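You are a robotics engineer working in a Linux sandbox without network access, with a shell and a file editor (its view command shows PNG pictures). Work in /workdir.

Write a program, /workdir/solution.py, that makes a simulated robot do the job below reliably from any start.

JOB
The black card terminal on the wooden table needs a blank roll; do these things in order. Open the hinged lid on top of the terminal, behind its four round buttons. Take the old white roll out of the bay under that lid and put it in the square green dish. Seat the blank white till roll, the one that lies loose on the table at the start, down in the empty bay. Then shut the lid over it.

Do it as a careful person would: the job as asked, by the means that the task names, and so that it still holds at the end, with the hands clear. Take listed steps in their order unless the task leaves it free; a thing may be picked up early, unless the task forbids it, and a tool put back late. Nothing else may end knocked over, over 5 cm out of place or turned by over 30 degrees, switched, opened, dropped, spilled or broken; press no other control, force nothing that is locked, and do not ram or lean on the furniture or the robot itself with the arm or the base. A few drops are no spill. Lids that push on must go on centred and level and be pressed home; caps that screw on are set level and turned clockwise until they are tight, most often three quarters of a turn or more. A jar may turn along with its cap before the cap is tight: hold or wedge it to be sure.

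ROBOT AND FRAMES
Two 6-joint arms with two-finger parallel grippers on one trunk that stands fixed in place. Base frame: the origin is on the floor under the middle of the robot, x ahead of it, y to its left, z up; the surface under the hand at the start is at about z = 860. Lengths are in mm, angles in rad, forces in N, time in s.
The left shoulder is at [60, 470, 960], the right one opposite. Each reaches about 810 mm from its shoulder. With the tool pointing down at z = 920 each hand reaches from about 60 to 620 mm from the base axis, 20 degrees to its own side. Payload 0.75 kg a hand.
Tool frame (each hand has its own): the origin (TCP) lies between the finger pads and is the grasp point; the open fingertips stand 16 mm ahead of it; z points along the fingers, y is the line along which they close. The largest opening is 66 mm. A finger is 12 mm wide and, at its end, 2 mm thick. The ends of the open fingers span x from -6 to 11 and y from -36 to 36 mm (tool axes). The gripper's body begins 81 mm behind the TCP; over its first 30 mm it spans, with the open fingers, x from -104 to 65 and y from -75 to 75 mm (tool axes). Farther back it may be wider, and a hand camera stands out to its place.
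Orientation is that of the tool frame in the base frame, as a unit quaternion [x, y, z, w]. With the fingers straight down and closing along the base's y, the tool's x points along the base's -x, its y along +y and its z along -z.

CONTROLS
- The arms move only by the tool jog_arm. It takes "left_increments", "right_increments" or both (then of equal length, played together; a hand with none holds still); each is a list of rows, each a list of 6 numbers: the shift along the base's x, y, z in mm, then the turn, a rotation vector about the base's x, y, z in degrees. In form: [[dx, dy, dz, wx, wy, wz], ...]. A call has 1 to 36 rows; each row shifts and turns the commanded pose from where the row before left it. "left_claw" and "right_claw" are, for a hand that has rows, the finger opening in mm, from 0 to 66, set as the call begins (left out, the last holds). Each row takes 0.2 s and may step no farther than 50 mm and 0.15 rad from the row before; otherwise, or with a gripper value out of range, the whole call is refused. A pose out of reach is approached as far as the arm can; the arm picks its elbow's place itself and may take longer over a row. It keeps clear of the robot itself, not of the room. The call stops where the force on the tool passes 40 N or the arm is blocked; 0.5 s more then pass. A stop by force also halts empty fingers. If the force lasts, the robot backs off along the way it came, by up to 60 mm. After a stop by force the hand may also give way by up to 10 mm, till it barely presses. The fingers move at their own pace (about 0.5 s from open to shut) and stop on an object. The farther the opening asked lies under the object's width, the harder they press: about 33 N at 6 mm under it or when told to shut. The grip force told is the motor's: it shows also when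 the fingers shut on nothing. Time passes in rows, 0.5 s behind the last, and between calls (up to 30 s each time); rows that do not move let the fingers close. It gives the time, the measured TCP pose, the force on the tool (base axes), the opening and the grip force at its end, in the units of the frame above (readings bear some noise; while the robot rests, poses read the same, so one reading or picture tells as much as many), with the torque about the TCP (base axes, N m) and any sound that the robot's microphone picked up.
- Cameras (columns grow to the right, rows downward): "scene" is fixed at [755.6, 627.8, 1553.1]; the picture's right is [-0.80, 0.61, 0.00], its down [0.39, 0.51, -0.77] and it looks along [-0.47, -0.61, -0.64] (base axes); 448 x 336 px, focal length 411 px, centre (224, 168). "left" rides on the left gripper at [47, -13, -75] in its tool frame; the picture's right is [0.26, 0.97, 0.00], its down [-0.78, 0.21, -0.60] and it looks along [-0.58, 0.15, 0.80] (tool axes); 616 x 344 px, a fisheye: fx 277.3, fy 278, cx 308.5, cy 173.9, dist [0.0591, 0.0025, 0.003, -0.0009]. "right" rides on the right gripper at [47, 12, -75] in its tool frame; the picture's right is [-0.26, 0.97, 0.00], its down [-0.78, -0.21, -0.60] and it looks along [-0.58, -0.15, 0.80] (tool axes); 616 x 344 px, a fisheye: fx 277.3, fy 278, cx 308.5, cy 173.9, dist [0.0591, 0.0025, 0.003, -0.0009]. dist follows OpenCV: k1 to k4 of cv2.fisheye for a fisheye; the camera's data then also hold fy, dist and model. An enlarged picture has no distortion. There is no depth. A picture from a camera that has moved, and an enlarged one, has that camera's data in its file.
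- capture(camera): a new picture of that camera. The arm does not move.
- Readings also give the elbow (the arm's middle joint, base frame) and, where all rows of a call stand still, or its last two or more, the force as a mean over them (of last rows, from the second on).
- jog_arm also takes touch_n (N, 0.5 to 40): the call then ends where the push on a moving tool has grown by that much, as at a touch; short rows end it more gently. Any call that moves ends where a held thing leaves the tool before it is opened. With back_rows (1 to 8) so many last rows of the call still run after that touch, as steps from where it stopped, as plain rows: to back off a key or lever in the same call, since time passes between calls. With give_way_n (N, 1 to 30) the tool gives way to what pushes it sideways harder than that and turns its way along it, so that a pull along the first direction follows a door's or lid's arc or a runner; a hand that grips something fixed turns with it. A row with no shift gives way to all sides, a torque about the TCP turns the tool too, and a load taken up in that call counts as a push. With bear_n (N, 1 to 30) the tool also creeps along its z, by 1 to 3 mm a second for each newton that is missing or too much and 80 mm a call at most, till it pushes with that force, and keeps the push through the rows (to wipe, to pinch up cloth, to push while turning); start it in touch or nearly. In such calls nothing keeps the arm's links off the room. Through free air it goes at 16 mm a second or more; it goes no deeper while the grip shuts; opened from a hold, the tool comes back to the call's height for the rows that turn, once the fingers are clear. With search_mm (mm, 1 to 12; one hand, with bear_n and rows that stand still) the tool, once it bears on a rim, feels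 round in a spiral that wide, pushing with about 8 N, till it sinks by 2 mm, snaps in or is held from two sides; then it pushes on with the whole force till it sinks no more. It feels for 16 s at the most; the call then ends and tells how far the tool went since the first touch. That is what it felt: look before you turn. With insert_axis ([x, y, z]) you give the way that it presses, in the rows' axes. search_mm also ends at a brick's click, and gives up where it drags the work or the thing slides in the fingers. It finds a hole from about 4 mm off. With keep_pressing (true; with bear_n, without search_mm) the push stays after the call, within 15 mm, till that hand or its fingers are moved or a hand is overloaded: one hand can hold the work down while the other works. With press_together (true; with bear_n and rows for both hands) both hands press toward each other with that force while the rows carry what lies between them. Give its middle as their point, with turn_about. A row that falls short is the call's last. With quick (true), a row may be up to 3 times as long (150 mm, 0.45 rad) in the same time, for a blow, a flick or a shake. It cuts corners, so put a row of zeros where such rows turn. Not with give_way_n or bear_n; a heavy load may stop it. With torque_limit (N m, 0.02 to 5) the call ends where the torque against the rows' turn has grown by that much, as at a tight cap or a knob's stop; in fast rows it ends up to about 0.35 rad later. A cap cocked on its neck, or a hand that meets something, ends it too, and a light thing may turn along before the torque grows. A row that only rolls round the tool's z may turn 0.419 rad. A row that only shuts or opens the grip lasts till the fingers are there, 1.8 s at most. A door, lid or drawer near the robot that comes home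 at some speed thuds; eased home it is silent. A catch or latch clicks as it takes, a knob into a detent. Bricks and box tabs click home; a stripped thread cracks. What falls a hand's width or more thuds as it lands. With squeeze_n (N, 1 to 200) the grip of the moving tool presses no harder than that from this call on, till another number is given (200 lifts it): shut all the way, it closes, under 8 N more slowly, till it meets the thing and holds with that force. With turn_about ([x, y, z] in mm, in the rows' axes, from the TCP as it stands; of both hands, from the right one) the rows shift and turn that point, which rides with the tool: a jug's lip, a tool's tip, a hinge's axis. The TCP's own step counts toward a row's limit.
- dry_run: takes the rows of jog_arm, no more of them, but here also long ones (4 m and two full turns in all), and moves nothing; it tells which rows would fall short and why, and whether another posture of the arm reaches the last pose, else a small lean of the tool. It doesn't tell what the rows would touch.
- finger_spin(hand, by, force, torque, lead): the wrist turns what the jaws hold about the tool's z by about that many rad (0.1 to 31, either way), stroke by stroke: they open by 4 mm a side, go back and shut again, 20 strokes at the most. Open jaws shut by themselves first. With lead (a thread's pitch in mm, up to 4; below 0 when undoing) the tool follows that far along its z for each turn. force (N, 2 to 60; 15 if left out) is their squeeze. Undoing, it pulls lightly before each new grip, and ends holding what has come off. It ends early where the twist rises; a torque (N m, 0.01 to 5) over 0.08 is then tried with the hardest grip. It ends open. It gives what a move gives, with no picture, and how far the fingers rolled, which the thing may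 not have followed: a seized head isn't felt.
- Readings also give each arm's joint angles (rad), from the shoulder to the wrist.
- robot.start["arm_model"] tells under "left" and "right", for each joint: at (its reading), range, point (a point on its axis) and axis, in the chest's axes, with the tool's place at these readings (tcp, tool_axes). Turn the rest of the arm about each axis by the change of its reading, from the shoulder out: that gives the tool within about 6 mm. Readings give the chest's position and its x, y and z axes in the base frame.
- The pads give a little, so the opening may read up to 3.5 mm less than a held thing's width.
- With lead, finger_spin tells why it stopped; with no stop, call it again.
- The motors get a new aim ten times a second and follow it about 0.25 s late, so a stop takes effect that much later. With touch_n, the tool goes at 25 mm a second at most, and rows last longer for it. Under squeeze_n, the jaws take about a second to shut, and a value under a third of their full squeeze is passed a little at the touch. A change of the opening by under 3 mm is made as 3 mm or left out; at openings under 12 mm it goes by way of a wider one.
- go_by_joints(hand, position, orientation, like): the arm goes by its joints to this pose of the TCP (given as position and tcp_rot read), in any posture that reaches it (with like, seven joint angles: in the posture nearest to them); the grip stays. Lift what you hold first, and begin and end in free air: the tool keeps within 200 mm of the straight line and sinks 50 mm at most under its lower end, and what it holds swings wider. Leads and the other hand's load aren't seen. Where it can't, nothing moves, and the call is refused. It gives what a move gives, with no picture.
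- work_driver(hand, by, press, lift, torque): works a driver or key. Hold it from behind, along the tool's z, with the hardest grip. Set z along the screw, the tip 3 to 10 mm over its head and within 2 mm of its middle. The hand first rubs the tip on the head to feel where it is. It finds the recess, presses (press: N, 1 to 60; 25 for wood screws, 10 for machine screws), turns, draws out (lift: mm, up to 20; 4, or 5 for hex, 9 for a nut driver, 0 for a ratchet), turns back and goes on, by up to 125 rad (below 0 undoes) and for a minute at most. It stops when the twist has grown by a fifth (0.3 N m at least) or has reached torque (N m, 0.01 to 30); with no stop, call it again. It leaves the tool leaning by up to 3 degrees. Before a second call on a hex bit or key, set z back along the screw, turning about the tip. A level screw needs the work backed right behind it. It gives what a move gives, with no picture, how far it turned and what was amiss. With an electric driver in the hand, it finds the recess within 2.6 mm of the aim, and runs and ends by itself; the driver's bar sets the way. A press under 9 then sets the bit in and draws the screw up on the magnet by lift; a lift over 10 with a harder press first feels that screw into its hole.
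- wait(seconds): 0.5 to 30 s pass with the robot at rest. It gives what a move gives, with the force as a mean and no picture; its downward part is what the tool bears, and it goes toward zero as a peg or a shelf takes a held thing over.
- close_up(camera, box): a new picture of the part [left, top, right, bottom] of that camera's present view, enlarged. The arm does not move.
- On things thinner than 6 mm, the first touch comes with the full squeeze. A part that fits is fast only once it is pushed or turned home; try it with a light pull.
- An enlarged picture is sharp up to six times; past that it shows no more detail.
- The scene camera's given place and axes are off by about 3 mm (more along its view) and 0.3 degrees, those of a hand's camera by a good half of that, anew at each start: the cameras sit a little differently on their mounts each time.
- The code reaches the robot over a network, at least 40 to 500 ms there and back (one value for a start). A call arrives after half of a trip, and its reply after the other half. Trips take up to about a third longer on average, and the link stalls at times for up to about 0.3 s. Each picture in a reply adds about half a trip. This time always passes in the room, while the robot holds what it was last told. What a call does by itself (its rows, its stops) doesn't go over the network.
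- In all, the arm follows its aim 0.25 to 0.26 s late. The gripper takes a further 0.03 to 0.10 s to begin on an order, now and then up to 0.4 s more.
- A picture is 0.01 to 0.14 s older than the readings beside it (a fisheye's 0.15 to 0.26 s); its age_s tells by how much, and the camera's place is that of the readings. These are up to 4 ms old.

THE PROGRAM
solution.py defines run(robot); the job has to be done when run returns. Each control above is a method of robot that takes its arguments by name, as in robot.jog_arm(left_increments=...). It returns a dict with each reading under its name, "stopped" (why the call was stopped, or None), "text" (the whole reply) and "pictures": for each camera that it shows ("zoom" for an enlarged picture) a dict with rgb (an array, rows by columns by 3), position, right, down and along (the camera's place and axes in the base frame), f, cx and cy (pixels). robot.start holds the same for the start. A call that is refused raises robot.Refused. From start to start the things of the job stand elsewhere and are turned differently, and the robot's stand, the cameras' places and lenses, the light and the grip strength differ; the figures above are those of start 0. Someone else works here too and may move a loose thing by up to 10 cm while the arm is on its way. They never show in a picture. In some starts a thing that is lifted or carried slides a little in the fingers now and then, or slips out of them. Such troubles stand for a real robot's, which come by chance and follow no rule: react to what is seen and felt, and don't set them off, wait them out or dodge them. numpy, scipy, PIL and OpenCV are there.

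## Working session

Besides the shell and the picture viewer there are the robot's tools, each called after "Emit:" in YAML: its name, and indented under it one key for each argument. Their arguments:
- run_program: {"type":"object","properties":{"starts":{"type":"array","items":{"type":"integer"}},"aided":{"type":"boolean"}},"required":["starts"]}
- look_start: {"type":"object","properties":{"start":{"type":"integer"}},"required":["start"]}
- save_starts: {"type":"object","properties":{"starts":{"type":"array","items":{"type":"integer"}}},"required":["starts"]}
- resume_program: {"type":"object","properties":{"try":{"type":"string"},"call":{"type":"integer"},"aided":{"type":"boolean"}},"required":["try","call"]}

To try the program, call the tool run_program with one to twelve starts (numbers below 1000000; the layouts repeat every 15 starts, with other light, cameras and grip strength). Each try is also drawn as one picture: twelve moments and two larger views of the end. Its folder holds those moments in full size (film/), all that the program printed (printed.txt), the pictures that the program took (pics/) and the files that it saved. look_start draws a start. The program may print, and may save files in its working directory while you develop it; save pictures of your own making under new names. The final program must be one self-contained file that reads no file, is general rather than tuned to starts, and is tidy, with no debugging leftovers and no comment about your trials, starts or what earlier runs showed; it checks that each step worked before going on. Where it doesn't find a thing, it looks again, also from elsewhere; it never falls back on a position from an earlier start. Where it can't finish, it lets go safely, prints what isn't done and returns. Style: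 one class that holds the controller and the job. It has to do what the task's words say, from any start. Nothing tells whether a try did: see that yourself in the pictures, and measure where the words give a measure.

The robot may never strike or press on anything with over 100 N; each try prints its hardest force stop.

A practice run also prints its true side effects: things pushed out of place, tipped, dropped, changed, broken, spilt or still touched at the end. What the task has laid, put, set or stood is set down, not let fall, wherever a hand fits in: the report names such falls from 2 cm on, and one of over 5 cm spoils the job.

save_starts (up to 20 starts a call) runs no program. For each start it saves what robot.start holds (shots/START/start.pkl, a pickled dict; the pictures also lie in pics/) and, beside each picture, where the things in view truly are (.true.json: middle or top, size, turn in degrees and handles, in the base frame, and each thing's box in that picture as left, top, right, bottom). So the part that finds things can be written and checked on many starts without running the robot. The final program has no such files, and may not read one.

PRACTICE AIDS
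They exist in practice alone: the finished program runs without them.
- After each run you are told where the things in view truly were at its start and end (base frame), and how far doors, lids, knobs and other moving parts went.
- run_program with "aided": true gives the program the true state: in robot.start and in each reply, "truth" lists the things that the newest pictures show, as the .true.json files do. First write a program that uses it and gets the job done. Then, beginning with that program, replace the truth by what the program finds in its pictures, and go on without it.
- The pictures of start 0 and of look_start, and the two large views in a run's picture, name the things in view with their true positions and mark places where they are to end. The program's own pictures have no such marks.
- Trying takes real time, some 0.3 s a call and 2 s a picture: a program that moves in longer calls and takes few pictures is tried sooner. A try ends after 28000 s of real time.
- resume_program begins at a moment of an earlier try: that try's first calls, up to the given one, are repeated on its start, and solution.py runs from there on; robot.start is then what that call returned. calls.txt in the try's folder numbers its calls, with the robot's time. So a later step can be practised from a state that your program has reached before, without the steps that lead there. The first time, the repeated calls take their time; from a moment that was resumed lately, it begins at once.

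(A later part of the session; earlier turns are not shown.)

```bash
cd /workdir; cat dev/p1.py
```

```text
"""Changes the paper roll of the card terminal.

Lengths are in mm and angles in rad. A pose is a pair (position, axes), the axes being the
columns of a matrix. The scene camera tells roughly where things are. Before each close
move the hand's camera is fitted to the thing's known edges, which tells how far the hand
truly lies from where its motors read it. Every step ends with a fresh look at its result
and is taken up again from what that look shows.
"""
import re
from itertools import product
from types import SimpleNamespace as Record

import cv2
import numpy as np
from scipy.ndimage import maximum_filter1d
from scipy.optimize import least_squares
from scipy.spatial.transform import Rotation

AHEAD, LEFT, UP = np.eye(3)
TABLE = 860.0
SIDE = {"left": 1, "right": -1}

# The terminal, from the table under the middle of its bay; x runs from the buttons to the hinge.
DECK, BUTTON_TOP, BAY_FLOOR, BAY_RIM, PRINTER_TOP = 51.2, 63.7, 38.0, 92.5, 110.0
BUTTONS = {"red": [(-152.3, 25)], "green": [(-152.3, -25)], "white": [(-92.3, 25), (-92.3, -25)]}
HINGE = np.array([52.5, 0, 104])
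LID_OPEN = np.radians(99)
HANDLE_POST = np.array([-83, 46, 29])               # from the hinge, with the lid shut
SHELF = np.array([-135, -92, 50])                   # a flat spot of the deck that both hands reach

ROLL_RADIUS, CORE_RADIUS, ROLL_HEIGHT = 25.0, 7.8, 40.0
DISH_SIZE, DISH_FLOOR = np.array([150, 125, 35]), 4.0

JOINTS = [0, 1, 3, 4, 5, 6]                         # the readings hold one entry that is no joint
FRICTION = np.array([3.5, 18, 11, 3, 6, 2]) * 1e-3  # by how much each joint trails its aim
LEAST_ELBOW_BEND, LEAST_WRIST_BEND = .5, .2         # straighter than this, the arm is hard to steer
PINCH = np.array([8, 0, 16])                        # where the fingertips meet a roll, in the tool's frame
WORKSPACE = np.array([450, 0, TABLE])               # the middle of what the arms reach
UPRIGHT = np.cos(np.radians(12))                    # the least upward part of a standing roll's axis
AROUND = np.radians(np.arange(-180, 180, 6))        # headings to try
WIDE_OPEN = 66

# Mixes of a picture's red, green and blue in which edges are sought; white paper stands out best in blue.
GREY, RED, GREEN, BLUE = (.33, .34, .33), (1, -1, 0), (-1, 1, 0), (0, .3, .7)


# ---------------------------------------------------------------- geometry

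def unit(vectors):
    vectors = np.asarray(vectors, float)
    return vectors / np.linalg.norm(vectors, axis=-1, keepdims=True)


def distance(point, other):
    """How far two points lie apart, seen from above."""
    return np.hypot(*(point - other)[:2])


def turn(vector):
    return Rotation.from_rotvec(vector).as_matrix()


def turn_between(start, end):
    return Rotation.from_matrix(end @ start.T).as_rotvec()


def axes_along(z, x_towards):
    y = unit(np.cross(z, x_towards))
    return np.column_stack([np.cross(y, unit(z)), y, unit(z)])


def from_frame(pose, points):
    return pose[0] + np.asarray(points, float) @ pose[1].T


def into_frame(pose, points):
    return (np.asarray(points, float) - pose[0]) @ pose[1]


def shifted(pose, by):
    return pose[0] + by, pose[1]


def between(start, end, step):
    """Evenly spaced poses after `start`, up to `end`."""
    shift, twist = end[0] - start[0], turn_between(start[1], end[1])
    count = int(max(np.linalg.norm(shift), 300 * np.linalg.norm(twist)) / step) + 1
    return [(start[0] + shift * part, turn(twist * part) @ start[1])
            for part in np.arange(1, count + 1) / count]


def block(low, high, pose=(np.zeros(3), np.eye(3))):
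    """A box, as the half spaces `normals @ point <= limits`."""
    normals = np.vstack([pose[1].T, -pose[1].T])
    return normals, np.r_[high, -np.array(low)] + normals @ pose[0]


def behind(eye, points, solids):
    """Which points one of the convex solids hides from the eye."""
    hidden = np.zeros(len(points), bool)
    for normals, limits in solids:
        rate = (points - eye) @ normals.T
        crossing = (limits - normals @ eye) / np.where(rate == 0, 1e-9, rate)
        hidden |= np.where(rate < 0, crossing, 0).max(1) < np.where(rate >= 0, crossing, 1).min(1).clip(max=1)
    return hidden


def finger_solids(width):
    """The two fingers in the tool's frame, with a margin."""
    return [(np.array([[0, 0, 1], [0, -side, 0], [0, side, .46], [-1, 0, .42], [1, 0, .3], [0, 0, -1]]),
             np.array([16, -width / 2, width / 2 + 9.4, 6.2, 15.3, 90]) + 2.5) for side in (1, -1)]


def hand_points(width):
    """Points on the outer edges of the fingers, their rail and the camera housings, in the tool's frame."""
    lines = [[(-25, -75, -81), (15, -75, -81), (15, 75, -81), (-25, 75, -81), (-25, -75, -81)],
             [(44, -22, -72), (62, -22, -82), (62, 22, -82), (44, 22, -72)],
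             [(-25, -21, -92), (-106, -21, -92), (-125, -21, -120), (-125, 21, -120), (-106, 21, -92), (-25, 21, -92)]]
    for side in (1, -1):
        lines += [[(tip, side * (width / 2 + 2), 16), (waist, side * (width / 2 + 26), -36),
                   (base, side * (width / 2 + 28), -60)] for tip, waist, base in ((.5, -21, -30), (10.5, 21, 26))]
    return np.vstack([np.linspace(start, end, 16) for line in lines for start, end in zip(line, line[1:])])


def clearance(points, solids):
    """About how far the points keep from the solids; below 0, how deep they cut in."""
    return min((points @ normals.T - limits).max(1).min() for normals, limits in solids)


def roll_grip(top, heading, lean, depth):
    """The pose that pinches a roll `depth` under its top, the fingers leaning towards `heading`."""
    way = turn(heading * UP) @ AHEAD
    axes = axes_along(np.sin(lean) * way - np.cos(lean) * UP, -way)
    return top - depth * UP - axes @ PINCH, axes


def raised(pose, height, tight):
    """The pose lifted. Out of a tight place the hand also leans back about its fingertips, which eases its reach."""
    axes = pose[1] @ turn(-.0015 * height * tight * LEFT)
    return from_frame(pose, PINCH) + height * UP - axes @ PINCH, axes


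def stand_off(grip):
    """The pose from which the hand's camera first looks at a roll that is to be gripped."""
    return from_frame(grip, [18, 0, -88]), grip[1]


def ways_to_hold(axis, tight):
    """Grips on a roll with that axis; `up` is the end that is then turned up, or None if the roll is left lying."""
    def grip(headings, lean, depth, up, turned=0.0, span=2 * ROLL_RADIUS):
        return Record(headings=headings, lean=lean, end_lean=lean + turned, depth=depth, up=up, span=span)

    leans = np.radians(np.arange(12, 34 if tight else 43, 3))
    if axis[2] > UPRIGHT:
        return [grip(AROUND, lean, 11 if tight else 17, UP) for lean in leans]
    grips, lying = [], axis[2] < .35
    for up in (axis, -axis):
        heading, tilt = np.arctan2(up[1], up[0]), np.arccos(up[2])
        if lying:
            grips += [grip(heading + np.radians([-8, 0, 8]), lean, 17, None) for lean in leans]
            grips += [grip(heading + np.radians([80, 90, 100]), lean, 7, None, span=ROLL_HEIGHT) for lean in leans]
        if not (lying and tight):
            grips += [grip([heading + about], lean, 24, up, turned) for lean in np.radians(np.arange(-45, 56, 5))
                      for about, turned in ((0, tilt), (np.pi, -tilt)) if -.8 < lean + turned < 1]
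    return grips


# ---------------------------------------------------------------- arm kinematics

def forward(arm, angles):
    """The tool's pose at these joint angles, and its Jacobian."""
    origin, axes, points, directions = np.zeros(3), np.eye(3), [], []
    for point, turned, axis in zip(arm.points, turn(arm.axes * (angles - arm.at)[:, None]), arm.axes):
        points.append(origin + axes @ point)
        directions.append(axes @ axis)
        origin, axes = origin + axes @ (point - turned @ point), axes @ turned
    position = origin + axes @ arm.tool[0]
    jacobian = np.hstack([np.cross(directions, position - np.array(points)), 200 * np.array(directions)]).T
    return (position, axes @ arm.tool[1]), jacobian


def inverse(arm, pose, angles):
    """The joint angles near `angles` that come nearest to the pose, and by how much they miss it."""
    for _ in range(60):
        reached, jacobian = forward(arm, angles)
        miss = np.r_[pose[0] - reached[0], 200 * turn_between(reached[1], pose[1])]
        if np.linalg.norm(miss) < .02:
            break
        for _ in range(3):      # a joint at its limit drops out, and the others make up for it
            step = np.linalg.solve(jacobian.T @ jacobian + 50 * np.eye(6), jacobian.T @ miss)
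            blocked = ((angles <= arm.limits[0]) & (step < 0)) | ((angles >= arm.limits[1]) & (step > 0))
            if not blocked.any():
                break
            jacobian[:, blocked] = 0
        angles = np.clip(angles + step / max(1, 5 * np.abs(step).max()), *arm.limits)
    return angles, np.linalg.norm(miss)


# ---------------------------------------------------------------- pictures

def camera_pose(picture):
    left, _, right = np.linalg.svd(np.column_stack([picture["right"], picture["down"], picture["along"]]))
    return np.array(picture["position"], float), left @ right


def project(view, points):
    x, y, z = np.moveaxis(into_frame(view.pose, points), -1, 0)
    if view.distortion is None:
        scale = 1 / np.maximum(z, 1e-3)
    else:
        radius = np.maximum(np.hypot(x, y), 1e-9)
        angle = np.arctan2(radius, z)
        scale = angle * np.polyval([*view.distortion[::-1], 1], angle ** 2) / radius
    return view.centre + view.focal * np.stack([x * scale, y * scale], -1)


def displaced(view, change, pivot=None):
    """The view with its camera shifted and turned by `change` (about the pivot, else about itself)."""
    pivot = view.pose[0] if pivot is None else pivot
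    turned = turn(change[3:])
    pose = pivot + turned @ (view.pose[0] - pivot) + change[:3], turned @ view.pose[1]
    return Record(**{**vars(view), "pose": pose})


def tool_of(view):
    """The pose of the hand that carries the view's camera."""
    axes = view.pose[1] @ view.mount[1].T
    return view.pose[0] - axes @ view.mount[0], axes


def sample(image, pixels):
    table = pixels.reshape(len(pixels), -1, 2).astype(np.float32)
    colours = cv2.remap(image, table, None, cv2.INTER_LINEAR, borderMode=cv2.BORDER_REPLICATE)
    return colours.reshape(*pixels.shape[:-1], -1)


def visible(view, points, solids=()):
    """Which points lie in the picture, hidden neither by the solids nor by the camera's own hand."""
    pixels, local = project(view, points), into_frame(view.pose, points)
    seen = ((pixels > 3) & (pixels < np.array(view.image.shape[1::-1]) - 4)).all(1) & (unit(local)[:, 2] > .42)
    if view.mount is not None:
        seen &= ~behind(view.mount[0], from_frame(view.mount, local), view.own_parts)
    return seen & ~behind(view.pose[0], points, solids)


def grid(reach, cell):
    steps = np.arange(-reach, reach + cell / 2, cell)
    return np.stack([*np.meshgrid(steps, steps), np.zeros((len(steps),) * 2)], -1)


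def plan_view(view, middle, reach, cell=2.0):
    """The picture as seen from above on the level through `middle`: points, colours, and which are seen."""
    points = middle + grid(reach, cell)
    seen = visible(view, points.reshape(-1, 3)).reshape(points.shape[:2])
    return points, sample(view.image, project(view, points)), seen


def peaks(score, count, least):
    """Rows and columns of the highest local maxima."""
    rows, columns = np.nonzero((score >= cv2.dilate(score, np.ones((15, 15)))) & (score > least))
    order = np.argsort(-score[rows, columns])[:count]
    return list(zip(rows[order], columns[order]))


# ---------------------------------------------------------------- edge models
# An edge point is a row of: place (3), normal (3), tangent (3), the mix of colours that rises along
# the normal (3), and whether it shows only from the side that the normal points to (1).

def outline(corners, height, colour, count=5, closed=True):
    corners = np.array(corners, float)
    sides = zip(corners, np.roll(corners, -1, 0) if closed else corners[1:])
    return np.array([[*(start + (end - start) * part), height, *np.cross(UP, way), *way, *colour, 0]
                     for start, end in sides for way in [unit([*(end - start), 0])]
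                     for part in (np.arange(count) + .5) / count])


def rectangle(x0, x1, y0, y1):
    return [(x0, y0), (x1, y0), (x1, y1), (x0, y1)]


def ring(middle, radius, colour, count=24, far_half=True):
    angles = np.arange(count) * 2 * np.pi / count
    outward = np.column_stack([np.cos(angles), np.sin(angles), 0 * angles])
    return np.array([[*(middle + radius * way), *-way, *np.cross(UP, way), *colour, far_half] for way in outward])


def terminal_edges():
    """Buttons, their labels, the card pad with its letters, and the mat."""
    edges = [outline(rectangle(-161.9, -92.1, -151.4, -61.8), DECK, (-1, 0, 1), 8),
             outline(rectangle(-212.1, 68, -190.1, 80.2), 5.5, (-.6, -.4, 0), 14)]
    for stroke in ([(-107.6, -92.7), (-103.5, -92.7), (-103.5, -70), (-107.6, -70)],
                   [(-107.6, -78.5), (-129.9, -78.5), (-129.9, -84.3), (-107.6, -84.3)],
                   [(-129.9, -116.8), (-103.5, -107.2), (-103.5, -100.5), (-129.9, -90.9)],
                   [(-103.5, -132), (-103.5, -120.1), (-129.9, -120.1), (-129.9, -125.6)]):
        edges.append(outline(stroke, DECK, GREY, 3, closed=False))
    for name, colour in (("red", RED), ("green", GREEN), ("white", GREY)):
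        for x, y in BUTTONS[name]:
            edges.append(ring(np.array([x, y, BUTTON_TOP]), 12, colour))
            edges.append(outline(rectangle(x - 29.7, x - 18.3, y - 20.1, y + 20.1), DECK, GREY))
    return np.vstack(edges)


def terminal_solids(pose, lid_angle, wall=10):
    """The terminal as boxes, the buttons last. Thicker walls of the bay tell better how deep a finger would cut in."""
    lid = from_frame(pose, HINGE), pose[1] @ turn(lid_angle * LEFT)
    areas = [(-190, -52, -163, 57, DECK - 2), (-54, 56, -163, -53, PRINTER_TOP), (-54, 56, -54, 56, BAY_FLOOR),
             (-45 - wall, -45, -54, 56, BAY_RIM), (45, 45 + wall, -54, 56, BAY_RIM),
             (-54, 56, -46 - wall, -46, BAY_RIM), (-54, 56, 46, 46 + wall, BAY_RIM),
             *((x - 11, x + 11, y - 11, y + 11, BUTTON_TOP - 3) for spots in BUTTONS.values() for x, y in spots)]
    return [block((-106, -54, -13), (2, 54, 4), lid), block((-91, -55, 0), (-75, 55, 42), lid),
            *(block((x0, y0, 0), (x1, y1, height), pose) for x0, x1, y0, y1, height in areas)]


def roll_edges(top):
    return np.vstack([ring(top, ROLL_RADIUS, BLUE, 64, False), ring(top, CORE_RADIUS, -np.array(BLUE), 32, False)])


def roll_outline(pose, eye):
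    """The outline and the core of a roll, as seen from the eye. The pose has its middle and, along z, its axis."""
    x, y, z = into_frame(pose, eye)
    edges = []
    for end in (1, -1):
        middle = end * ROLL_HEIGHT / 2 * UP
        rim = ring(middle, ROLL_RADIUS, BLUE, 48, False)
        rim[:, 3:6] = unit(-rim[:, :3])
        edges.append(rim[(rim[:, :2] @ [x, y] > ROLL_RADIUS ** 2) != (end * z > ROLL_HEIGHT / 2)])
        if end * z > ROLL_HEIGHT / 2 + .2 * np.hypot(x, y):
            edges.append(ring(middle, CORE_RADIUS, -np.array(BLUE), 16, False))
        way = turn((np.arctan2(y, x) + end * np.arccos(min(1, ROLL_RADIUS / np.hypot(x, y)))) * UP) @ AHEAD
        edges.append([[*(ROLL_RADIUS * way + along * UP), *-way, *UP, *BLUE, 0] for along in np.linspace(-17, 17, 12)])
    return placed(pose, np.vstack(edges))


def placed(pose, edges):
    return np.column_stack([from_frame(pose, edges[:, :3]), edges[:, 3:6] @ pose[1].T, edges[:, 6:9] @ pose[1].T,
                            edges[:, 9:]])


def edges_in_view(view, edges, solids):
    """The edge points that are neither hidden nor seen too flatly."""
    rays = unit(edges[:, :3] - view.pose[0])
    facing = (edges[:, 12] == 0) | ((rays * edges[:, 3:6]).sum(1) < .08)
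    return edges[visible(view, edges[:, :3], solids) & facing & (rays[:, 2] < -.2)]


def edges_in_picture(view, edges):
    """Pixel, tangent and normal of each edge point."""
    points, normals = edges[:, :3], edges[:, 3:6]
    pixels = project(view, points)
    tangents = unit(project(view, points + edges[:, 6:9]) - pixels)
    across = tangents @ [[0, 1], [-1, 0]]
    return pixels, tangents, across * np.sign(((project(view, points + normals) - pixels) * across).sum(1))[:, None]


def trace(view, edges, reach):
    """Where, within `reach` pixels along its normal, each edge truly lies, and whether it was found."""
    pixels, tangents, normals = edges_in_picture(view, edges)
    steps = np.arange(-reach - 1.5, reach + 1.51, .5)
    strips = pixels[:, None] + steps[:, None] * normals[:, None]
    profile = sum(np.einsum("nsc,nc->ns", sample(view.image, strips + side * tangents[:, None]), edges[:, 9:12])
                  for side in (-1, 0, 1)) / 3
    slope, steps = (profile[:, 4:] - profile[:, :-4]) / 2, steps[3:-3]
    crest = (slope[:, 1:-1] >= slope[:, :-2]) & (slope[:, 1:-1] > slope[:, 2:])
    rows, best = np.arange(len(edges)), np.argmax(crest * slope[:, 1:-1] * np.exp(-.5 * (steps / reach) ** 2), 1)
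    before, top, after = (slope[rows, best + k] for k in range(3))
    offsets = steps[best] + .25 * np.clip((before - after) / np.minimum(before - 2 * top + after, -1e-6), -1, 1)
    return pixels + offsets[:, None] * normals, normals, crest[rows, best] & (top > 2.5)


def best_shift(view, edges, shifts, blur):
    """Of the ways to shift the edges in the picture (pixels, by edge and way), the best match and its number."""
    pixels, _, normals = edges_in_picture(view, edges)
    image = cv2.GaussianBlur(view.image, (0, 0), blur)
    tried, step = pixels[:, None] + shifts, 1.25 * blur * normals[:, None]
    rise = np.einsum("ntc,nc->nt", sample(image, tried + step) - sample(image, tried - step), edges[:, 9:12])
    score = (rise / (np.abs(rise) + 15)).mean(0)
    return score.max(), score.argmax()


def swivelled(view, edges, span):
    """The view with its camera turned, by up to `span`, to where the edges match the picture best."""
    turns, results = grid(span, 1 / 160).reshape(-1, 3), []
    for roll in np.radians([0, -2, 2, -4, 4, -6, 6]):
        rolled = displaced(view, np.r_[0, 0, 0, roll * view.pose[1][:, 2]])
        pixels = project(rolled, edges[:, :3])
        rates = [(project(displaced(rolled, np.r_[0, 0, 0, .01 * axis]), edges[:, :3]) - pixels) / .01
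                 for axis in rolled.pose[1].T]
        score, best = best_shift(rolled, edges, np.einsum("tk,knp->ntp", turns, rates), view.focal[0] / 200)
        results.append((score, displaced(rolled, np.r_[0, 0, 0, rolled.pose[1] @ turns[best]])))
    return max(results, key=lambda result: result[0])[1]


def register(view, edges, solids, spread, span=0.0, pivot=None):
    """Moves the view's camera till the model's edges lie on those of the picture.

    `spread` tells how far it may be expected to shift and turn. Gives the moved view, the
    number of edge points that then agree, and their share of those in view.
    """
    change, scale = np.zeros(6), max(1, view.focal[0] / 400)
    if span and len(in_view := edges_in_view(view, edges, solids)):
        change[3:] = turn_between(view.pose[1], swivelled(view, in_view, span).pose[1])
    for reach in scale * np.array([7, 5, 3.5, 2.5, 2]):
        moved = displaced(view, change, pivot)
        in_view = edges_in_view(moved, edges, solids)
        if len(in_view) < 12:
            return view, 0, 0.0
        targets, normals, found = trace(moved, in_view, reach)

        def misses(guess):
            pixels = project(displaced(view, guess, pivot), in_view[found, :3])
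            return np.r_[((pixels - targets[found]) * normals[found]).sum(1), .5 * scale * guess / spread]

        fit = least_squares(misses, change, loss="cauchy", f_scale=reach / 4, x_scale=spread)
        change = fit.x
    agreeing = int((np.abs(fit.fun[:-6]) < scale).sum())
    return displaced(view, change, pivot), agreeing, agreeing / len(in_view)


def as_seen(view, fitted, pose):
    """Where a thing is that the view had to be moved to `fitted` to show at that pose."""
    return from_frame(view.pose, into_frame(fitted.pose, pose[0])), view.pose[1] @ fitted.pose[1].T @ pose[1]


# ---------------------------------------------------------------- finding things

def terminal_guesses(view):
    """Poses at which a red, a green and two white spots lie like the terminal's buttons, the best first."""
    points, colours, seen = plan_view(view, WORKSPACE + BUTTON_TOP * UP, 450)
    red, green, blue = np.moveaxis(colours, -1, 0)
    tints = {"red": red - 2 * np.maximum(green, blue) + np.minimum(green, blue),
             "green": 2 * (green - np.maximum(red, blue)), "white": colours.min(-1)}
    spots = {name: (cv2.GaussianBlur(tint.clip(0), (0, 0), 2.5) - cv2.GaussianBlur(tint.clip(0), (0, 0), 9)) * seen
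             for name, tint in tints.items()}
    guesses = []
    for row, column in peaks(spots["red"], 12, 5):
        tried = []
        for yaw in np.radians(np.arange(-180, 180, 1.5)):
            axes = turn(yaw * UP)
            origin = points[row, column] - axes @ [*BUTTONS["red"][0], BUTTON_TOP]
            on_map = origin - points[0, 0], axes
            scores = [sample(spots[name], from_frame(on_map, [[[x, y, 0]]])[..., :2] / 2).item()
                      for name in spots for x, y in BUTTONS[name]]
            tried.append((np.prod(np.clip(scores, 0, None)) ** .25, (origin, axes)))
        guesses.append(max(tried, key=lambda guess: guess[0]))
    return [pose for score, pose in sorted(guesses, key=lambda guess: -guess[0])[:3] if score > 8]


def roll_guesses(view, middle, reach, count=3):
    """Points on the level of `middle` that look like a white disc with a dark core, the best first."""
    points, colours, seen = plan_view(view, middle, reach)
    white = cv2.GaussianBlur(colours.min(-1), (0, 0), .8)
    ways = [np.round(8.5 * np.array([np.cos(angle), np.sin(angle)])).astype(int) for angle in np.arange(16) * np.pi / 8]
    around = np.sort([np.where(np.roll(seen, way, (0, 1)), np.roll(white, way, (0, 1)), 255) for way in ways], 0)
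    shown = sum(np.roll(seen, way, (0, 1)).astype(int) for way in ways)
    core = cv2.GaussianBlur(colours[..., 1], (0, 0), 1.2)
    score = (around[1] - core - .2 * (around[7] - around[1])) / (around[1] + 40) * (seen & (shown >= 10))
    return [points[row, column] for row, column in peaks(score.astype(np.float32), count, .12)]


def white_spots(view, middle, reach, count=4):
    """Points on the level of `middle` that show a patch as white and as large as a roll, the best first."""
    points, colours, seen = plan_view(view, middle, reach)
    white = colours.min(-1) * seen
    around = cv2.GaussianBlur(white, (0, 0), 18) / (cv2.GaussianBlur(seen.astype(np.float32), (0, 0), 18) + .01)
    score = cv2.GaussianBlur(white, (0, 0), 6) - around
    return [points[row, column] for row, column in peaks(score, count, 15)]


def fit_lying_roll(view, middle, axis, reach, solids):
    """The pose of a roll that lies on its side near that point, if the picture shows one; its axis is a hint."""
    places, eye = middle + grid(reach, 2.0).reshape(-1, 3), view.pose[0]
    shifts = project(view, places) - project(view, middle)
    results = [(np.inf, (middle, axes_along(axis, UP)))] if axis[2] < UPRIGHT else []
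    for heading in np.radians(np.arange(0, 180, 10)):
        axes = axes_along(turn(heading * UP) @ AHEAD, UP)
        score, best = best_shift(view, roll_outline((middle, axes), eye), shifts,
                                 1.5 * view.focal[0] / np.linalg.norm(middle - eye))
        results.append((score, (places[best], axes)))
    fits = []
    for _, pose in sorted(results, key=lambda result: -result[0])[:5]:
        for _ in range(3):
            fitted, count, share = register(view, roll_outline(pose, eye), solids, np.repeat([5, .1], 3), pivot=pose[0])
            pose = as_seen(view, fitted, pose)
        fits.append((count, share, pose))
    count, share, pose = max(fits, key=lambda fit: fit[0])
    facing = axes_along(pose[1][:, 2], unit(eye - pose[0]) + UP)
    side = from_frame((pose[0], facing), [(23, y, z) for y in (-9, 0, 9) for z in np.linspace(-15, 15, 7)])
    white = sample(view.image, project(view, side)).min(-1)
    print(0, 'lying', count, round(share, 2), round(white.min() / white.max(), 2), pose[0], pose[1][:, 2].round(2).tolist())  #DEV
    return pose if count > 25 and share > .65 and white.min() > .6 * white.max() else None


def fit_held_roll(view, tool, held):
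    """The pose, in the tool's frame, of the top of a roll that may have slid or pivoted between the fingertips."""
    fits = []
    for angle in np.radians([0, 12, -12, 24, -24, 36, -36]):
        turned = turn(angle * LEFT)
        top = from_frame(tool, PINCH + turned @ (held[0] - PINCH)), tool[1] @ turned @ held[1]
        fitted, count, share = register(view, placed(top, roll_edges(0 * UP)), [], np.repeat([10, .15], 3), .12)
        fits.append((count, share, as_seen(view, fitted, top)))
    count, share, top = max(fits, key=lambda fit: fit[0])
    print(0, 'heldfit', [fit[0] for fit in fits], round(share, 2))  #DEV
    return (into_frame(tool, top[0]), tool[1].T @ top[1]) if count > 40 and share > .6 else held


def dish_guess(views):
    """The pose of the green oblong that fits the pictures best, and the share of it that shows green."""
    evidence = 0
    for view in views:
        points, colours, seen = plan_view(view, WORKSPACE + 22 * UP, 600, 4.0)
        red, green, blue = np.moveaxis(colours, -1, 0)
        is_green = green > 1.12 * np.maximum(red, blue) + 4
        is_wood = (red > 1.15 * blue + 10) & (red > green) & (red > 90)
        evidence = np.clip(evidence + seen * (is_green.astype(np.float32) - is_wood), -1, 1)
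    results = []
    for yaw in range(0, 180, 6):
        shape = cv2.fillConvexPoly(np.zeros((57, 57), np.float32), np.int32(16 * cv2.boxPoints(
            ((28, 28), (DISH_SIZE[0] / 4, DISH_SIZE[1] / 4), yaw))), 1, shift=4)
        score = cv2.filter2D(evidence, -1, shape / shape.sum(), borderType=cv2.BORDER_CONSTANT)
        results.append((score.max(), points[score > score.max() - .01].mean(0), yaw))
    share, point, yaw = max(results, key=lambda result: result[0])
    return (np.array([*point[:2], TABLE]), turn(np.radians(yaw) * UP)), share


def handle_match(view, terminal, angle):
    """How well the picture shows the lid's dark handle where it is at that angle."""
    bar = [((-83, y, 34), LEFT) for y in np.linspace(-35, 35, 14)]
    posts = [((-83, y, z), UP) for y in (47, -47) for z in np.linspace(7, 23, 5)]
    points, directions = map(np.array, zip(*bar, *posts))
    lid = from_frame(terminal, HINGE), terminal[1] @ turn(angle * LEFT)
    points = from_frame(lid, points)
    across = unit(np.cross(directions @ lid[1].T, points - view.pose[0]))
    strips = points[:, None] + np.array([-7.5, -4.5, 4.5, 7.5])[:, None] * across[:, None]
    grey = np.log(sample(view.image, project(view, strips)).mean(-1) + 12)
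    rise = np.stack([grey[:, 0] - grey[:, 1], grey[:, 3] - grey[:, 2]])
    edges = np.maximum(rise, -.3 * rise) / (np.abs(rise) + .15)
    seen = visible(view, points, [block((-104, -52, -11), (0, 52, 1.5), lid)])
    return ((edges.mean(0) + edges.min(0)) / 2 * seen).mean()
```

```bash
cd /workdir; sed -n 1,340p dev/p2.py
```

```text
class RollChange:
    """The controller of both arms, and the job. A step that goes wrong raises RuntimeError."""

    def __init__(self, robot):
        self.robot, self.reading = robot, robot.start
        self.arms = {hand: self.describe_arm(hand) for hand in SIDE}
        self.terminal, self.terminal_view, self.lid_angle, self.dish = None, None, 0.0, None
        self.old_roll, self.new_roll = (Record(top=None, axis=UP, plan=None) for _ in range(2))

    # ------------------------------------------------------------ moving

    def describe_arm(self, hand):
        """The arm's kinematics and camera mount, and what the controller keeps track of for it."""
        start = self.robot.start
        model, chest = start["arm_model"][hand], (np.array(start["chest position"]), np.array(start["chest axes"]).T)
        tool, camera = self.read_pose(hand), camera_pose(start["pictures"][hand])
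        tool_axes = Rotation.from_matrix(chest[1] @ np.array(model["tool_axes"]).T).as_matrix()
        limits = np.array(model["range"])[JOINTS].T + [[.02], [-.02]]
        limits[0, 2] = LEAST_ELBOW_BEND / 2
        return Record(at=np.array(model["at"])[JOINTS], limits=limits,
                      points=from_frame(chest, model["point"])[JOINTS],
                      axes=unit(np.array(model["axis"])[JOINTS]) @ chest[1].T,
                      tool=(from_frame(chest, model["tcp"]), tool_axes),
                      mount=(into_frame(tool, camera[0]), tool[1].T @ camera[1]),
                      error=(np.zeros(3), np.eye(3)),       # the true pose less the read one
                      aim=self.read_angles(hand),           # the joint angles last commanded
                      sag=np.zeros(6),                      # how far each joint rests short of its aim
                      play=np.zeros(6),                     # which way each joint's friction is taken up
                      held=None)                            # the held roll's top face, in the tool's frame

    def read_pose(self, hand):
        axes = Rotation.from_quat(self.reading[hand + "_tcp_rot"]).as_matrix()
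        return np.array(self.reading[hand + "_position"]), axes

    def read_angles(self, hand):
        return np.array(self.reading[hand + "_joint angles"])[JOINTS]

    def width(self, hand):
        return self.reading[hand + "_width"]

    def pose(self, hand):
        """Where the tool truly is, as far as its camera has told."""
        (position, axes), (shift, twist) = self.read_pose(hand), self.arms[hand].error
        return position + shift, twist @ axes

    def angles_for(self, hand, pose, near=None):
        """Joint angles for a true pose, and their miss; by default with the elbow up and the wrist unwound."""
        arm = self.arms[hand]
        pose = pose[0] - arm.error[0], arm.error[1].T @ pose[1]
        if near is None:
            near = np.array([self.heading_to(hand, pose[0]) * arm.axes[0, 2], .5, 1, 0, 1.3, 0])
            pointed = forward(arm, near)[0][1]
            pointed = turn(np.cross(pointed[:, 2], pose[1][:, 2])) @ pointed
            near = inverse(arm, (pose[0], axes_along(pose[1][:, 2], pointed[:, 0])), near)[0]
            roll = -turn_between(forward(arm, near)[0][1], pose[1]) @ pose[1][:, 2]
            near[5] = (near[5] + roll + np.pi) % (2 * np.pi) - np.pi
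        return inverse(arm, pose, near)

    def heading_to(self, hand, point):
        x, y, _ = point - self.arms[hand].points[1]
        return np.arctan2(y, x)

    def elbow_bend(self, hand, pose):
        """How far the elbow is bent at that pose; 0 where the arm doesn't reach it with ease."""
        arm = self.arms[hand]
        shoulder, elbow, _, wrist = arm.points[1:5]
        span = np.linalg.norm(elbow - shoulder) + np.linalg.norm(wrist - elbow)
        if np.linalg.norm(from_frame(pose, into_frame(arm.tool, wrist)) - shoulder) > span + 15:
            return 0
        angles, miss = self.angles_for(hand, pose)
        at_ease = miss < 1 and angles[2] > LEAST_ELBOW_BEND and angles[4] > LEAST_WRIST_BEND and abs(angles[5]) < 2.95
        return angles[2] if at_ease else 0

    def move(self, hand, poses, step=30, claw=None, rest=3, free=True, **options):
        """Moves through the poses, leading each joint by its sag and friction.

        `free` says that the tool touches nothing at the end, so that the sag can be learnt there.
        """
        arm, rows = self.arms[hand], []
        aim, play, start, command = arm.aim, arm.play, self.pose(hand), forward(arm, arm.aim)[0]
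        angles = self.angles_for(hand, start, self.read_angles(hand))[0]
        for begin, end in zip([start, *poses], poses):
            for pose in between(begin, end, step):
                before, (angles, miss) = angles, self.angles_for(hand, pose, angles)
                if miss > 50:
                    raise RuntimeError(f"the {hand} arm can't go that way")
                play = np.clip(play + (angles - before) / .0015, -1, 1)
                aim = np.clip(angles + arm.sag + FRICTION * play, *arm.limits)
                for row in between(command, forward(arm, aim)[0], 43):
                    rows.append(np.r_[row[0] - command[0], np.degrees(turn_between(command[1], row[1]))].tolist())
                    command = row
        rows += [[0.0] * 6] * rest
        if claw is not None:
            options[hand + "_claw"] = claw
        for first in range(0, len(rows), 36):
            self.reading = self.robot.jog_arm(**{hand + "_increments": rows[first:first + 36]}, **options)
            shortfalls = re.findall(r"short by ([\d.]+) mm and ([\d.]+) rad", self.reading["text"])
            if self.reading["stopped"] or any(float(mm) > 6 or float(rad) > .08 for mm, rad in shortfalls):
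                arm.aim, arm.play = self.read_angles(hand), np.zeros(6)
                raise RuntimeError(self.reading["stopped"] or "a pose is out of reach")
        arm.aim, arm.play = aim, play
        if free:
            reached = inverse(arm, self.read_pose(hand), self.read_angles(hand))[0]
            self.logmove(hand, start[0], self.pose(hand)[0], reached)  #DEV
            arm.sag = np.clip(aim - reached - FRICTION * play, -.05, .05)

    def settle(self, hand, pose, within, tries=6):
        """Corrects the tool's place in free air till it is that near to the pose along each tool axis."""
        for _ in range(tries):
            if (np.abs(into_frame(pose, self.pose(hand)[0])) <= within).all():
                break
            self.move(hand, [pose])

    def set_fingers(self, hand, opening, **options):
        self.move(hand, [], claw=opening, rest=5, free=False, **options)

    def travel(self, hand, goal, claw=None):
        """Goes to the pose by the lowest way that clears the terminal, unwinding the wrist as it goes."""
        arm, start = self.arms[hand], self.pose(hand)
        body = hand_points(WIDE_OPEN)
        if arm.held is not None:
            body = np.vstack([body, from_frame(arm.held, ring(-ROLL_HEIGHT * UP, ROLL_RADIUS, GREY)[:, :3])])
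        angles = np.linspace(self.read_angles(hand), self.angles_for(hand, goal)[0], 13)[1:-1]
        turns = [start[1], *(arm.error[1] @ forward(arm, row)[0][1] for row in angles), goal[1]]
        places = np.linspace(start[0], goal[0], len(turns))
        solids = [block((-2000, -2000, 0), (2000, 2000, TABLE + 45)), *self.obstacles()]
        for place, axes in zip(places, turns):
            while clearance(from_frame((place, axes), body), solids) < 10:
                place[2] += 3
        heights = maximum_filter1d(places[:, 2], 3)
        places[:, 2] = np.minimum(np.maximum.accumulate(heights), np.maximum.accumulate(heights[::-1])[::-1])
        self.move(hand, [*zip(places, turns), goal], claw=claw)

    def obstacles(self, beside=None):
        """The table and the things on it, but for the loose ones at the point `beside`."""
        solids = [block((-2000, -2000, 0), (2000, 2000, TABLE))]
        if self.terminal is not None:
            wall = 40 if beside is not None and self.in_bay(beside) else 10
            solids += terminal_solids(self.terminal, self.lid_angle, wall)
        if self.dish is not None and (beside is None or distance(beside, self.dish[0]) > 65):
            solids.append(block(DISH_SIZE * [-.5, -.5, 0], DISH_SIZE * [.5, .5, 1], self.dish))
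        return solids + [block(roll.top - 28, roll.top + [28, 28, 0]) for roll in (self.old_roll, self.new_roll)
                         if roll.top is not None and roll.plan is None
                         and (beside is None or distance(beside, roll.top) > 45)]

    def park(self, *hands):
        """Folds the arms back, clear of the table and of the scene camera's view."""
        for hand in hands:
            pose = np.array([180, 240 * SIDE[hand], 1135]), axes_along(-UP, [-1, 1.2 * SIDE[hand], 0])
            if np.linalg.norm(self.pose(hand)[0] - pose[0]) > 40:
                self.travel(hand, pose, WIDE_OPEN)

    # ------------------------------------------------------------ looking

    def make_view(self, picture, camera):
        """A picture with its camera; that of a hand is put where the hand is known to be."""
        view = Record(image=cv2.GaussianBlur(picture["rgb"].astype(np.float32), (0, 0), .7), pose=camera_pose(picture),
                      focal=np.array([picture["f"], picture.get("fy", picture["f"])]), camera=camera,
                      centre=np.array([picture["cx"], picture["cy"]]) - .5, distortion=picture.get("dist"), mount=None)
        if camera in SIDE:
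            arm = self.arms[camera]
            view.mount, view.own_parts = arm.mount, finger_solids(self.width(camera))
            if arm.held is not None:
                view.own_parts.append(block((-27, -27, -ROLL_HEIGHT - 2), (27, 27, 2), arm.held))
            view.read = tool_of(view)
            axes = arm.error[1] @ view.read[1]
            view.pose = view.read[0] + arm.error[0] + axes @ arm.mount[0], axes @ arm.mount[1]
        return view

    def look(self, camera):
        return self.make_view(self.robot.capture(camera=camera)["pictures"][camera], camera)

    def look_closely(self, view, point, radius):
        """An enlarged picture of what lies within the radius round a point of the view."""
        size = np.array(view.image.shape[1::-1])
        half = np.clip(view.focal[0] * radius / np.linalg.norm(point - view.pose[0]), size[1] / 12, size[1] / 2)
        half = half * (np.ones(2) if view.camera in SIDE else size / size[1])
        middle = np.clip(project(view, point), half, size - half)
        reply = self.robot.close_up(camera=view.camera, box=np.r_[middle - half, middle + half].astype(int).tolist())
        return self.make_view(reply["pictures"]["zoom"], view.camera)

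    def views_of(self, *points):
        """Pictures to search in: the scene camera's, then those of the hands as they go round the points."""
        self.park(*SIDE)
        yield self.look("scene")
        for swing, point in product(np.radians([0, 45, -45]), points):
            for hand in sorted(SIDE, key=lambda hand: -SIDE[hand] * point[1]):
                for lean in np.radians([0, 15, 30]):
                    axes = roll_grip(point, self.heading_to(hand, point) + swing, lean, 0)[1]
                    pose = point - axes @ [-75, 0, 200], axes
                    room = clearance(from_frame(pose, hand_points(WIDE_OPEN)), self.obstacles())
                    if room > 20 and self.elbow_bend(hand, pose):
                        self.park(*(other for other in SIDE if other != hand))
                        self.travel(hand, pose, WIDE_OPEN)
                        yield self.look(hand)
                        break

    def search(self, finder, *points):
        """Whether the finder is content with some picture of the places, by default of the whole table."""
        points = points or [WORKSPACE + [-50, y, 50] for y in (0, -260, 260)]
        found = any(finder(view) for view in self.views_of(*points))
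        self.park(*SIDE)
        return found

    def spot_terminal(self, view):
        """Looks for the terminal's buttons, and fits its edges to an enlarged picture of them."""
        for guess in terminal_guesses(view):
            close = self.look_closely(view, from_frame(guess, [-50, -30, 100]), 190)
            tilt = .04 if view.camera in SIDE else .005
            edges, solids = placed(guess, terminal_edges()), terminal_solids(guess, self.lid_angle)
            fitted, count, share = register(close, edges, solids, np.array([8, 8, 3, tilt, tilt, .05]),
                                            pivot=from_frame(guess, [-120, -40, DECK]))
            self.keep('terminal', close, fitted, guess)  #DEV
            if count > 80 and share > .5:
                origin, axes = as_seen(close, fitted, guess)
                yaw = turn_between(np.eye(3), axes)[2]
                self.terminal = np.array([*origin[:2], TABLE]), turn(yaw * UP)
                self.terminal_view = fitted, guess
                self.say('terminal', origin, np.degrees(yaw).round(1), count, round(share, 2))  #DEV
                return True
        return False

    def spot_dish(self, *views):
        pose, share = dish_guess(views)
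        self.say('dish', pose[0], round(share, 2))  #DEV
        if share > .4:
            self.dish = pose
        return share > .4

    def spot_roll(self, roll, view, middle, reach):
        """Looks for the roll, standing or toppled, on the table and the terminal within reach of that point."""
        other = self.new_roll if roll is self.old_roll else self.old_roll
        for guesser, height, measure in ((roll_guesses, ROLL_HEIGHT, self.measure_standing_roll),
                                         (white_spots, ROLL_RADIUS, self.measure_lying_roll)):
            guesses = [guess for level in (0, BAY_FLOOR, DECK, PRINTER_TOP)
                       for guess in guesser(view, np.array([*middle[:2], TABLE + level + height]), reach, 5)
                       if self.level_under(guess) == level and (other.top is None or distance(guess, other.top) > 35)]
            if roll.top is not None:
                guesses.sort(key=lambda guess: distance(guess, roll.top))
            for guess in guesses[:5]:
                found = measure(view, guess, 18)
                self.say('spot', view.camera, height, guess, found and (found[0] - guess, found[1][:, 2].round(2).tolist()))  #DEV
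                if found is not None and np.linalg.norm(found[0] - guess) < 35:
                    roll.top, roll.axis = np.array([*found[0][:2], guess[2]]), found[1][:, 2]
                    if height == ROLL_RADIUS:
                        roll.top[2] += ROLL_HEIGHT / 2
                    return True
        return False

    def find_terminal(self):
        if not self.search(self.spot_terminal):
            raise RuntimeError("the terminal is nowhere to be seen")

    def find_dish(self):
        if not self.search(self.spot_dish):
            raise RuntimeError("the dish is nowhere to be seen")

    def find_roll(self, roll):
        """Looks for the roll round where it was last seen, then all over the table."""
        if roll.top is not None:
            last = np.array([*roll.top[:2], TABLE + self.level_under(roll.top) + ROLL_HEIGHT])
            if self.search(lambda view: self.spot_roll(roll, view, last, 180), last):
                return
        if not self.search(lambda view: self.spot_roll(roll, view, WORKSPACE, 520)):
            raise RuntimeError("the roll is nowhere to be seen")

    def sight_terminal(self, hand, pose):
        """Learns from the hand's camera, at or near that pose, where the hand truly is beside the terminal."""
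        for offset in (0 * UP, 35 * UP, 40 * UP - 25 * pose[1][:, 2]):
            self.travel(hand, shifted(pose, offset), WIDE_OPEN)
            view = self.look(hand)
            fitted, count, share = register(view, placed(self.terminal, terminal_edges()),
                                            terminal_solids(self.terminal, self.lid_angle), np.repeat([8, .06], 3), .16)
            self.note('sight', hand, fitted, count, share)  #DEV
            self.keep('sight', view, fitted, self.terminal)  #DEV
            if count > 60 and share > .6:
                position, axes = tool_of(fitted)
                self.arms[hand].error = position - view.read[0], axes @ view.read[1].T
                return
        raise RuntimeError(f"the {hand} hand doesn't see the terminal")

    def measure_standing_roll(self, view, top, reach):
        """The pose of a standing roll's top face near that point, from an enlarged picture."""
        view = self.look_closely(view, top, reach + 30)
        for guess in roll_guesses(view, top, reach + 20, 2):
            spread = np.repeat([5, .04 if view.camera in SIDE else .005], 3)
            fitted, count, share = register(view, roll_edges(guess), [], spread, pivot=guess)
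            face = as_seen(view, fitted, (guess, np.eye(3)))
            if count > 40 and share > .6 and face[1][2, 2] > UPRIGHT:
                return face
        return None

    def measure_lying_roll(self, view, middle, reach, axis=UP):
        """The pose of a toppled roll's middle near that point, from an enlarged picture."""
        solids = terminal_solids(self.terminal, self.lid_angle)[:-4]
        found = fit_lying_roll(self.look_closely(view, middle, reach + 40), middle, axis, reach, solids)
        return found and (found[0], found[1] * np.copysign(1, found[1][2, 2]))

    def sight_roll(self, hand, roll, reach):
        """Measures from close by how the roll lies, and gives by how much that differs from what was thought."""
        arm, position, view = self.arms[hand], self.pose(hand)[0], self.look(hand)
        top, axis = roll.top, roll.axis
        if axis[2] > UPRIGHT and (found := self.measure_standing_roll(view, top, reach)):
            level = turn(np.cross(found[1][:, 2], UP))      # that the top is level tells how the hand truly leans
            arm.error = arm.error[0], level @ arm.error[1]
            roll.top, roll.axis = position + level @ (found[0] - position), UP
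        elif found := self.measure_lying_roll(view, top - ROLL_HEIGHT / 2 * UP, min(reach, 30), axis):
            roll.top, roll.axis = found[0] + ROLL_HEIGHT / 2 * UP, found[1][:, 2]
        else:
            raise RuntimeError("the roll isn't where it was")
        self.say('roll', hand, roll.top - top, found[1][:, 2].round(2).tolist())  #DEV
        return distance(top, roll.top) + (0 if roll.axis is UP else 150 * np.linalg.norm(np.cross(axis, roll.axis)))

    def sight_held_roll(self, hand):
        """Measures how the roll sits in the fingers, if the picture shows it."""
        arm = self.arms[hand]
        expected, arm.held = arm.held, None
        view = self.look(hand)
        tool = tool_of(view)
        arm.held = fit_held_roll(self.look_closely(view, from_frame(tool, expected[0]), 45), tool, expected)
        self.say('held', hand, arm.held is not expected, arm.held[0] - expected[0], np.degrees(np.cross(expected[1][:, 2], arm.held[1][:, 2])), self.width(hand))  #DEV

    # ------------------------------------------------------------ the lid

    def on_terminal(self, point, z, x_towards):
        return from_frame(self.terminal, point), self.terminal[1] @ axes_along(z, x_towards)

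    def handle_pose(self, angle, slant):
        """The left hand's pose on the near post of the lid's handle; the fingers slant as the lid rises."""
        lid, part = turn(angle * LEFT), angle / LID_OPEN
        post, axes = self.on_terminal(HINGE + lid @ HANDLE_POST, [slant * part, -1, .6 * part - .5],
                                      turn(.96 * angle * LEFT) @ UP)
        return post - axes @ [5, 0, 4], axes

    def check_lid(self):
        """Keeps the lid's angle as the hand felt it, unless the newest picture clearly shows another."""
        angles = np.radians(np.arange(-3, 104))
        matches = np.array([handle_match(*self.terminal_view, angle) for angle in angles])
```

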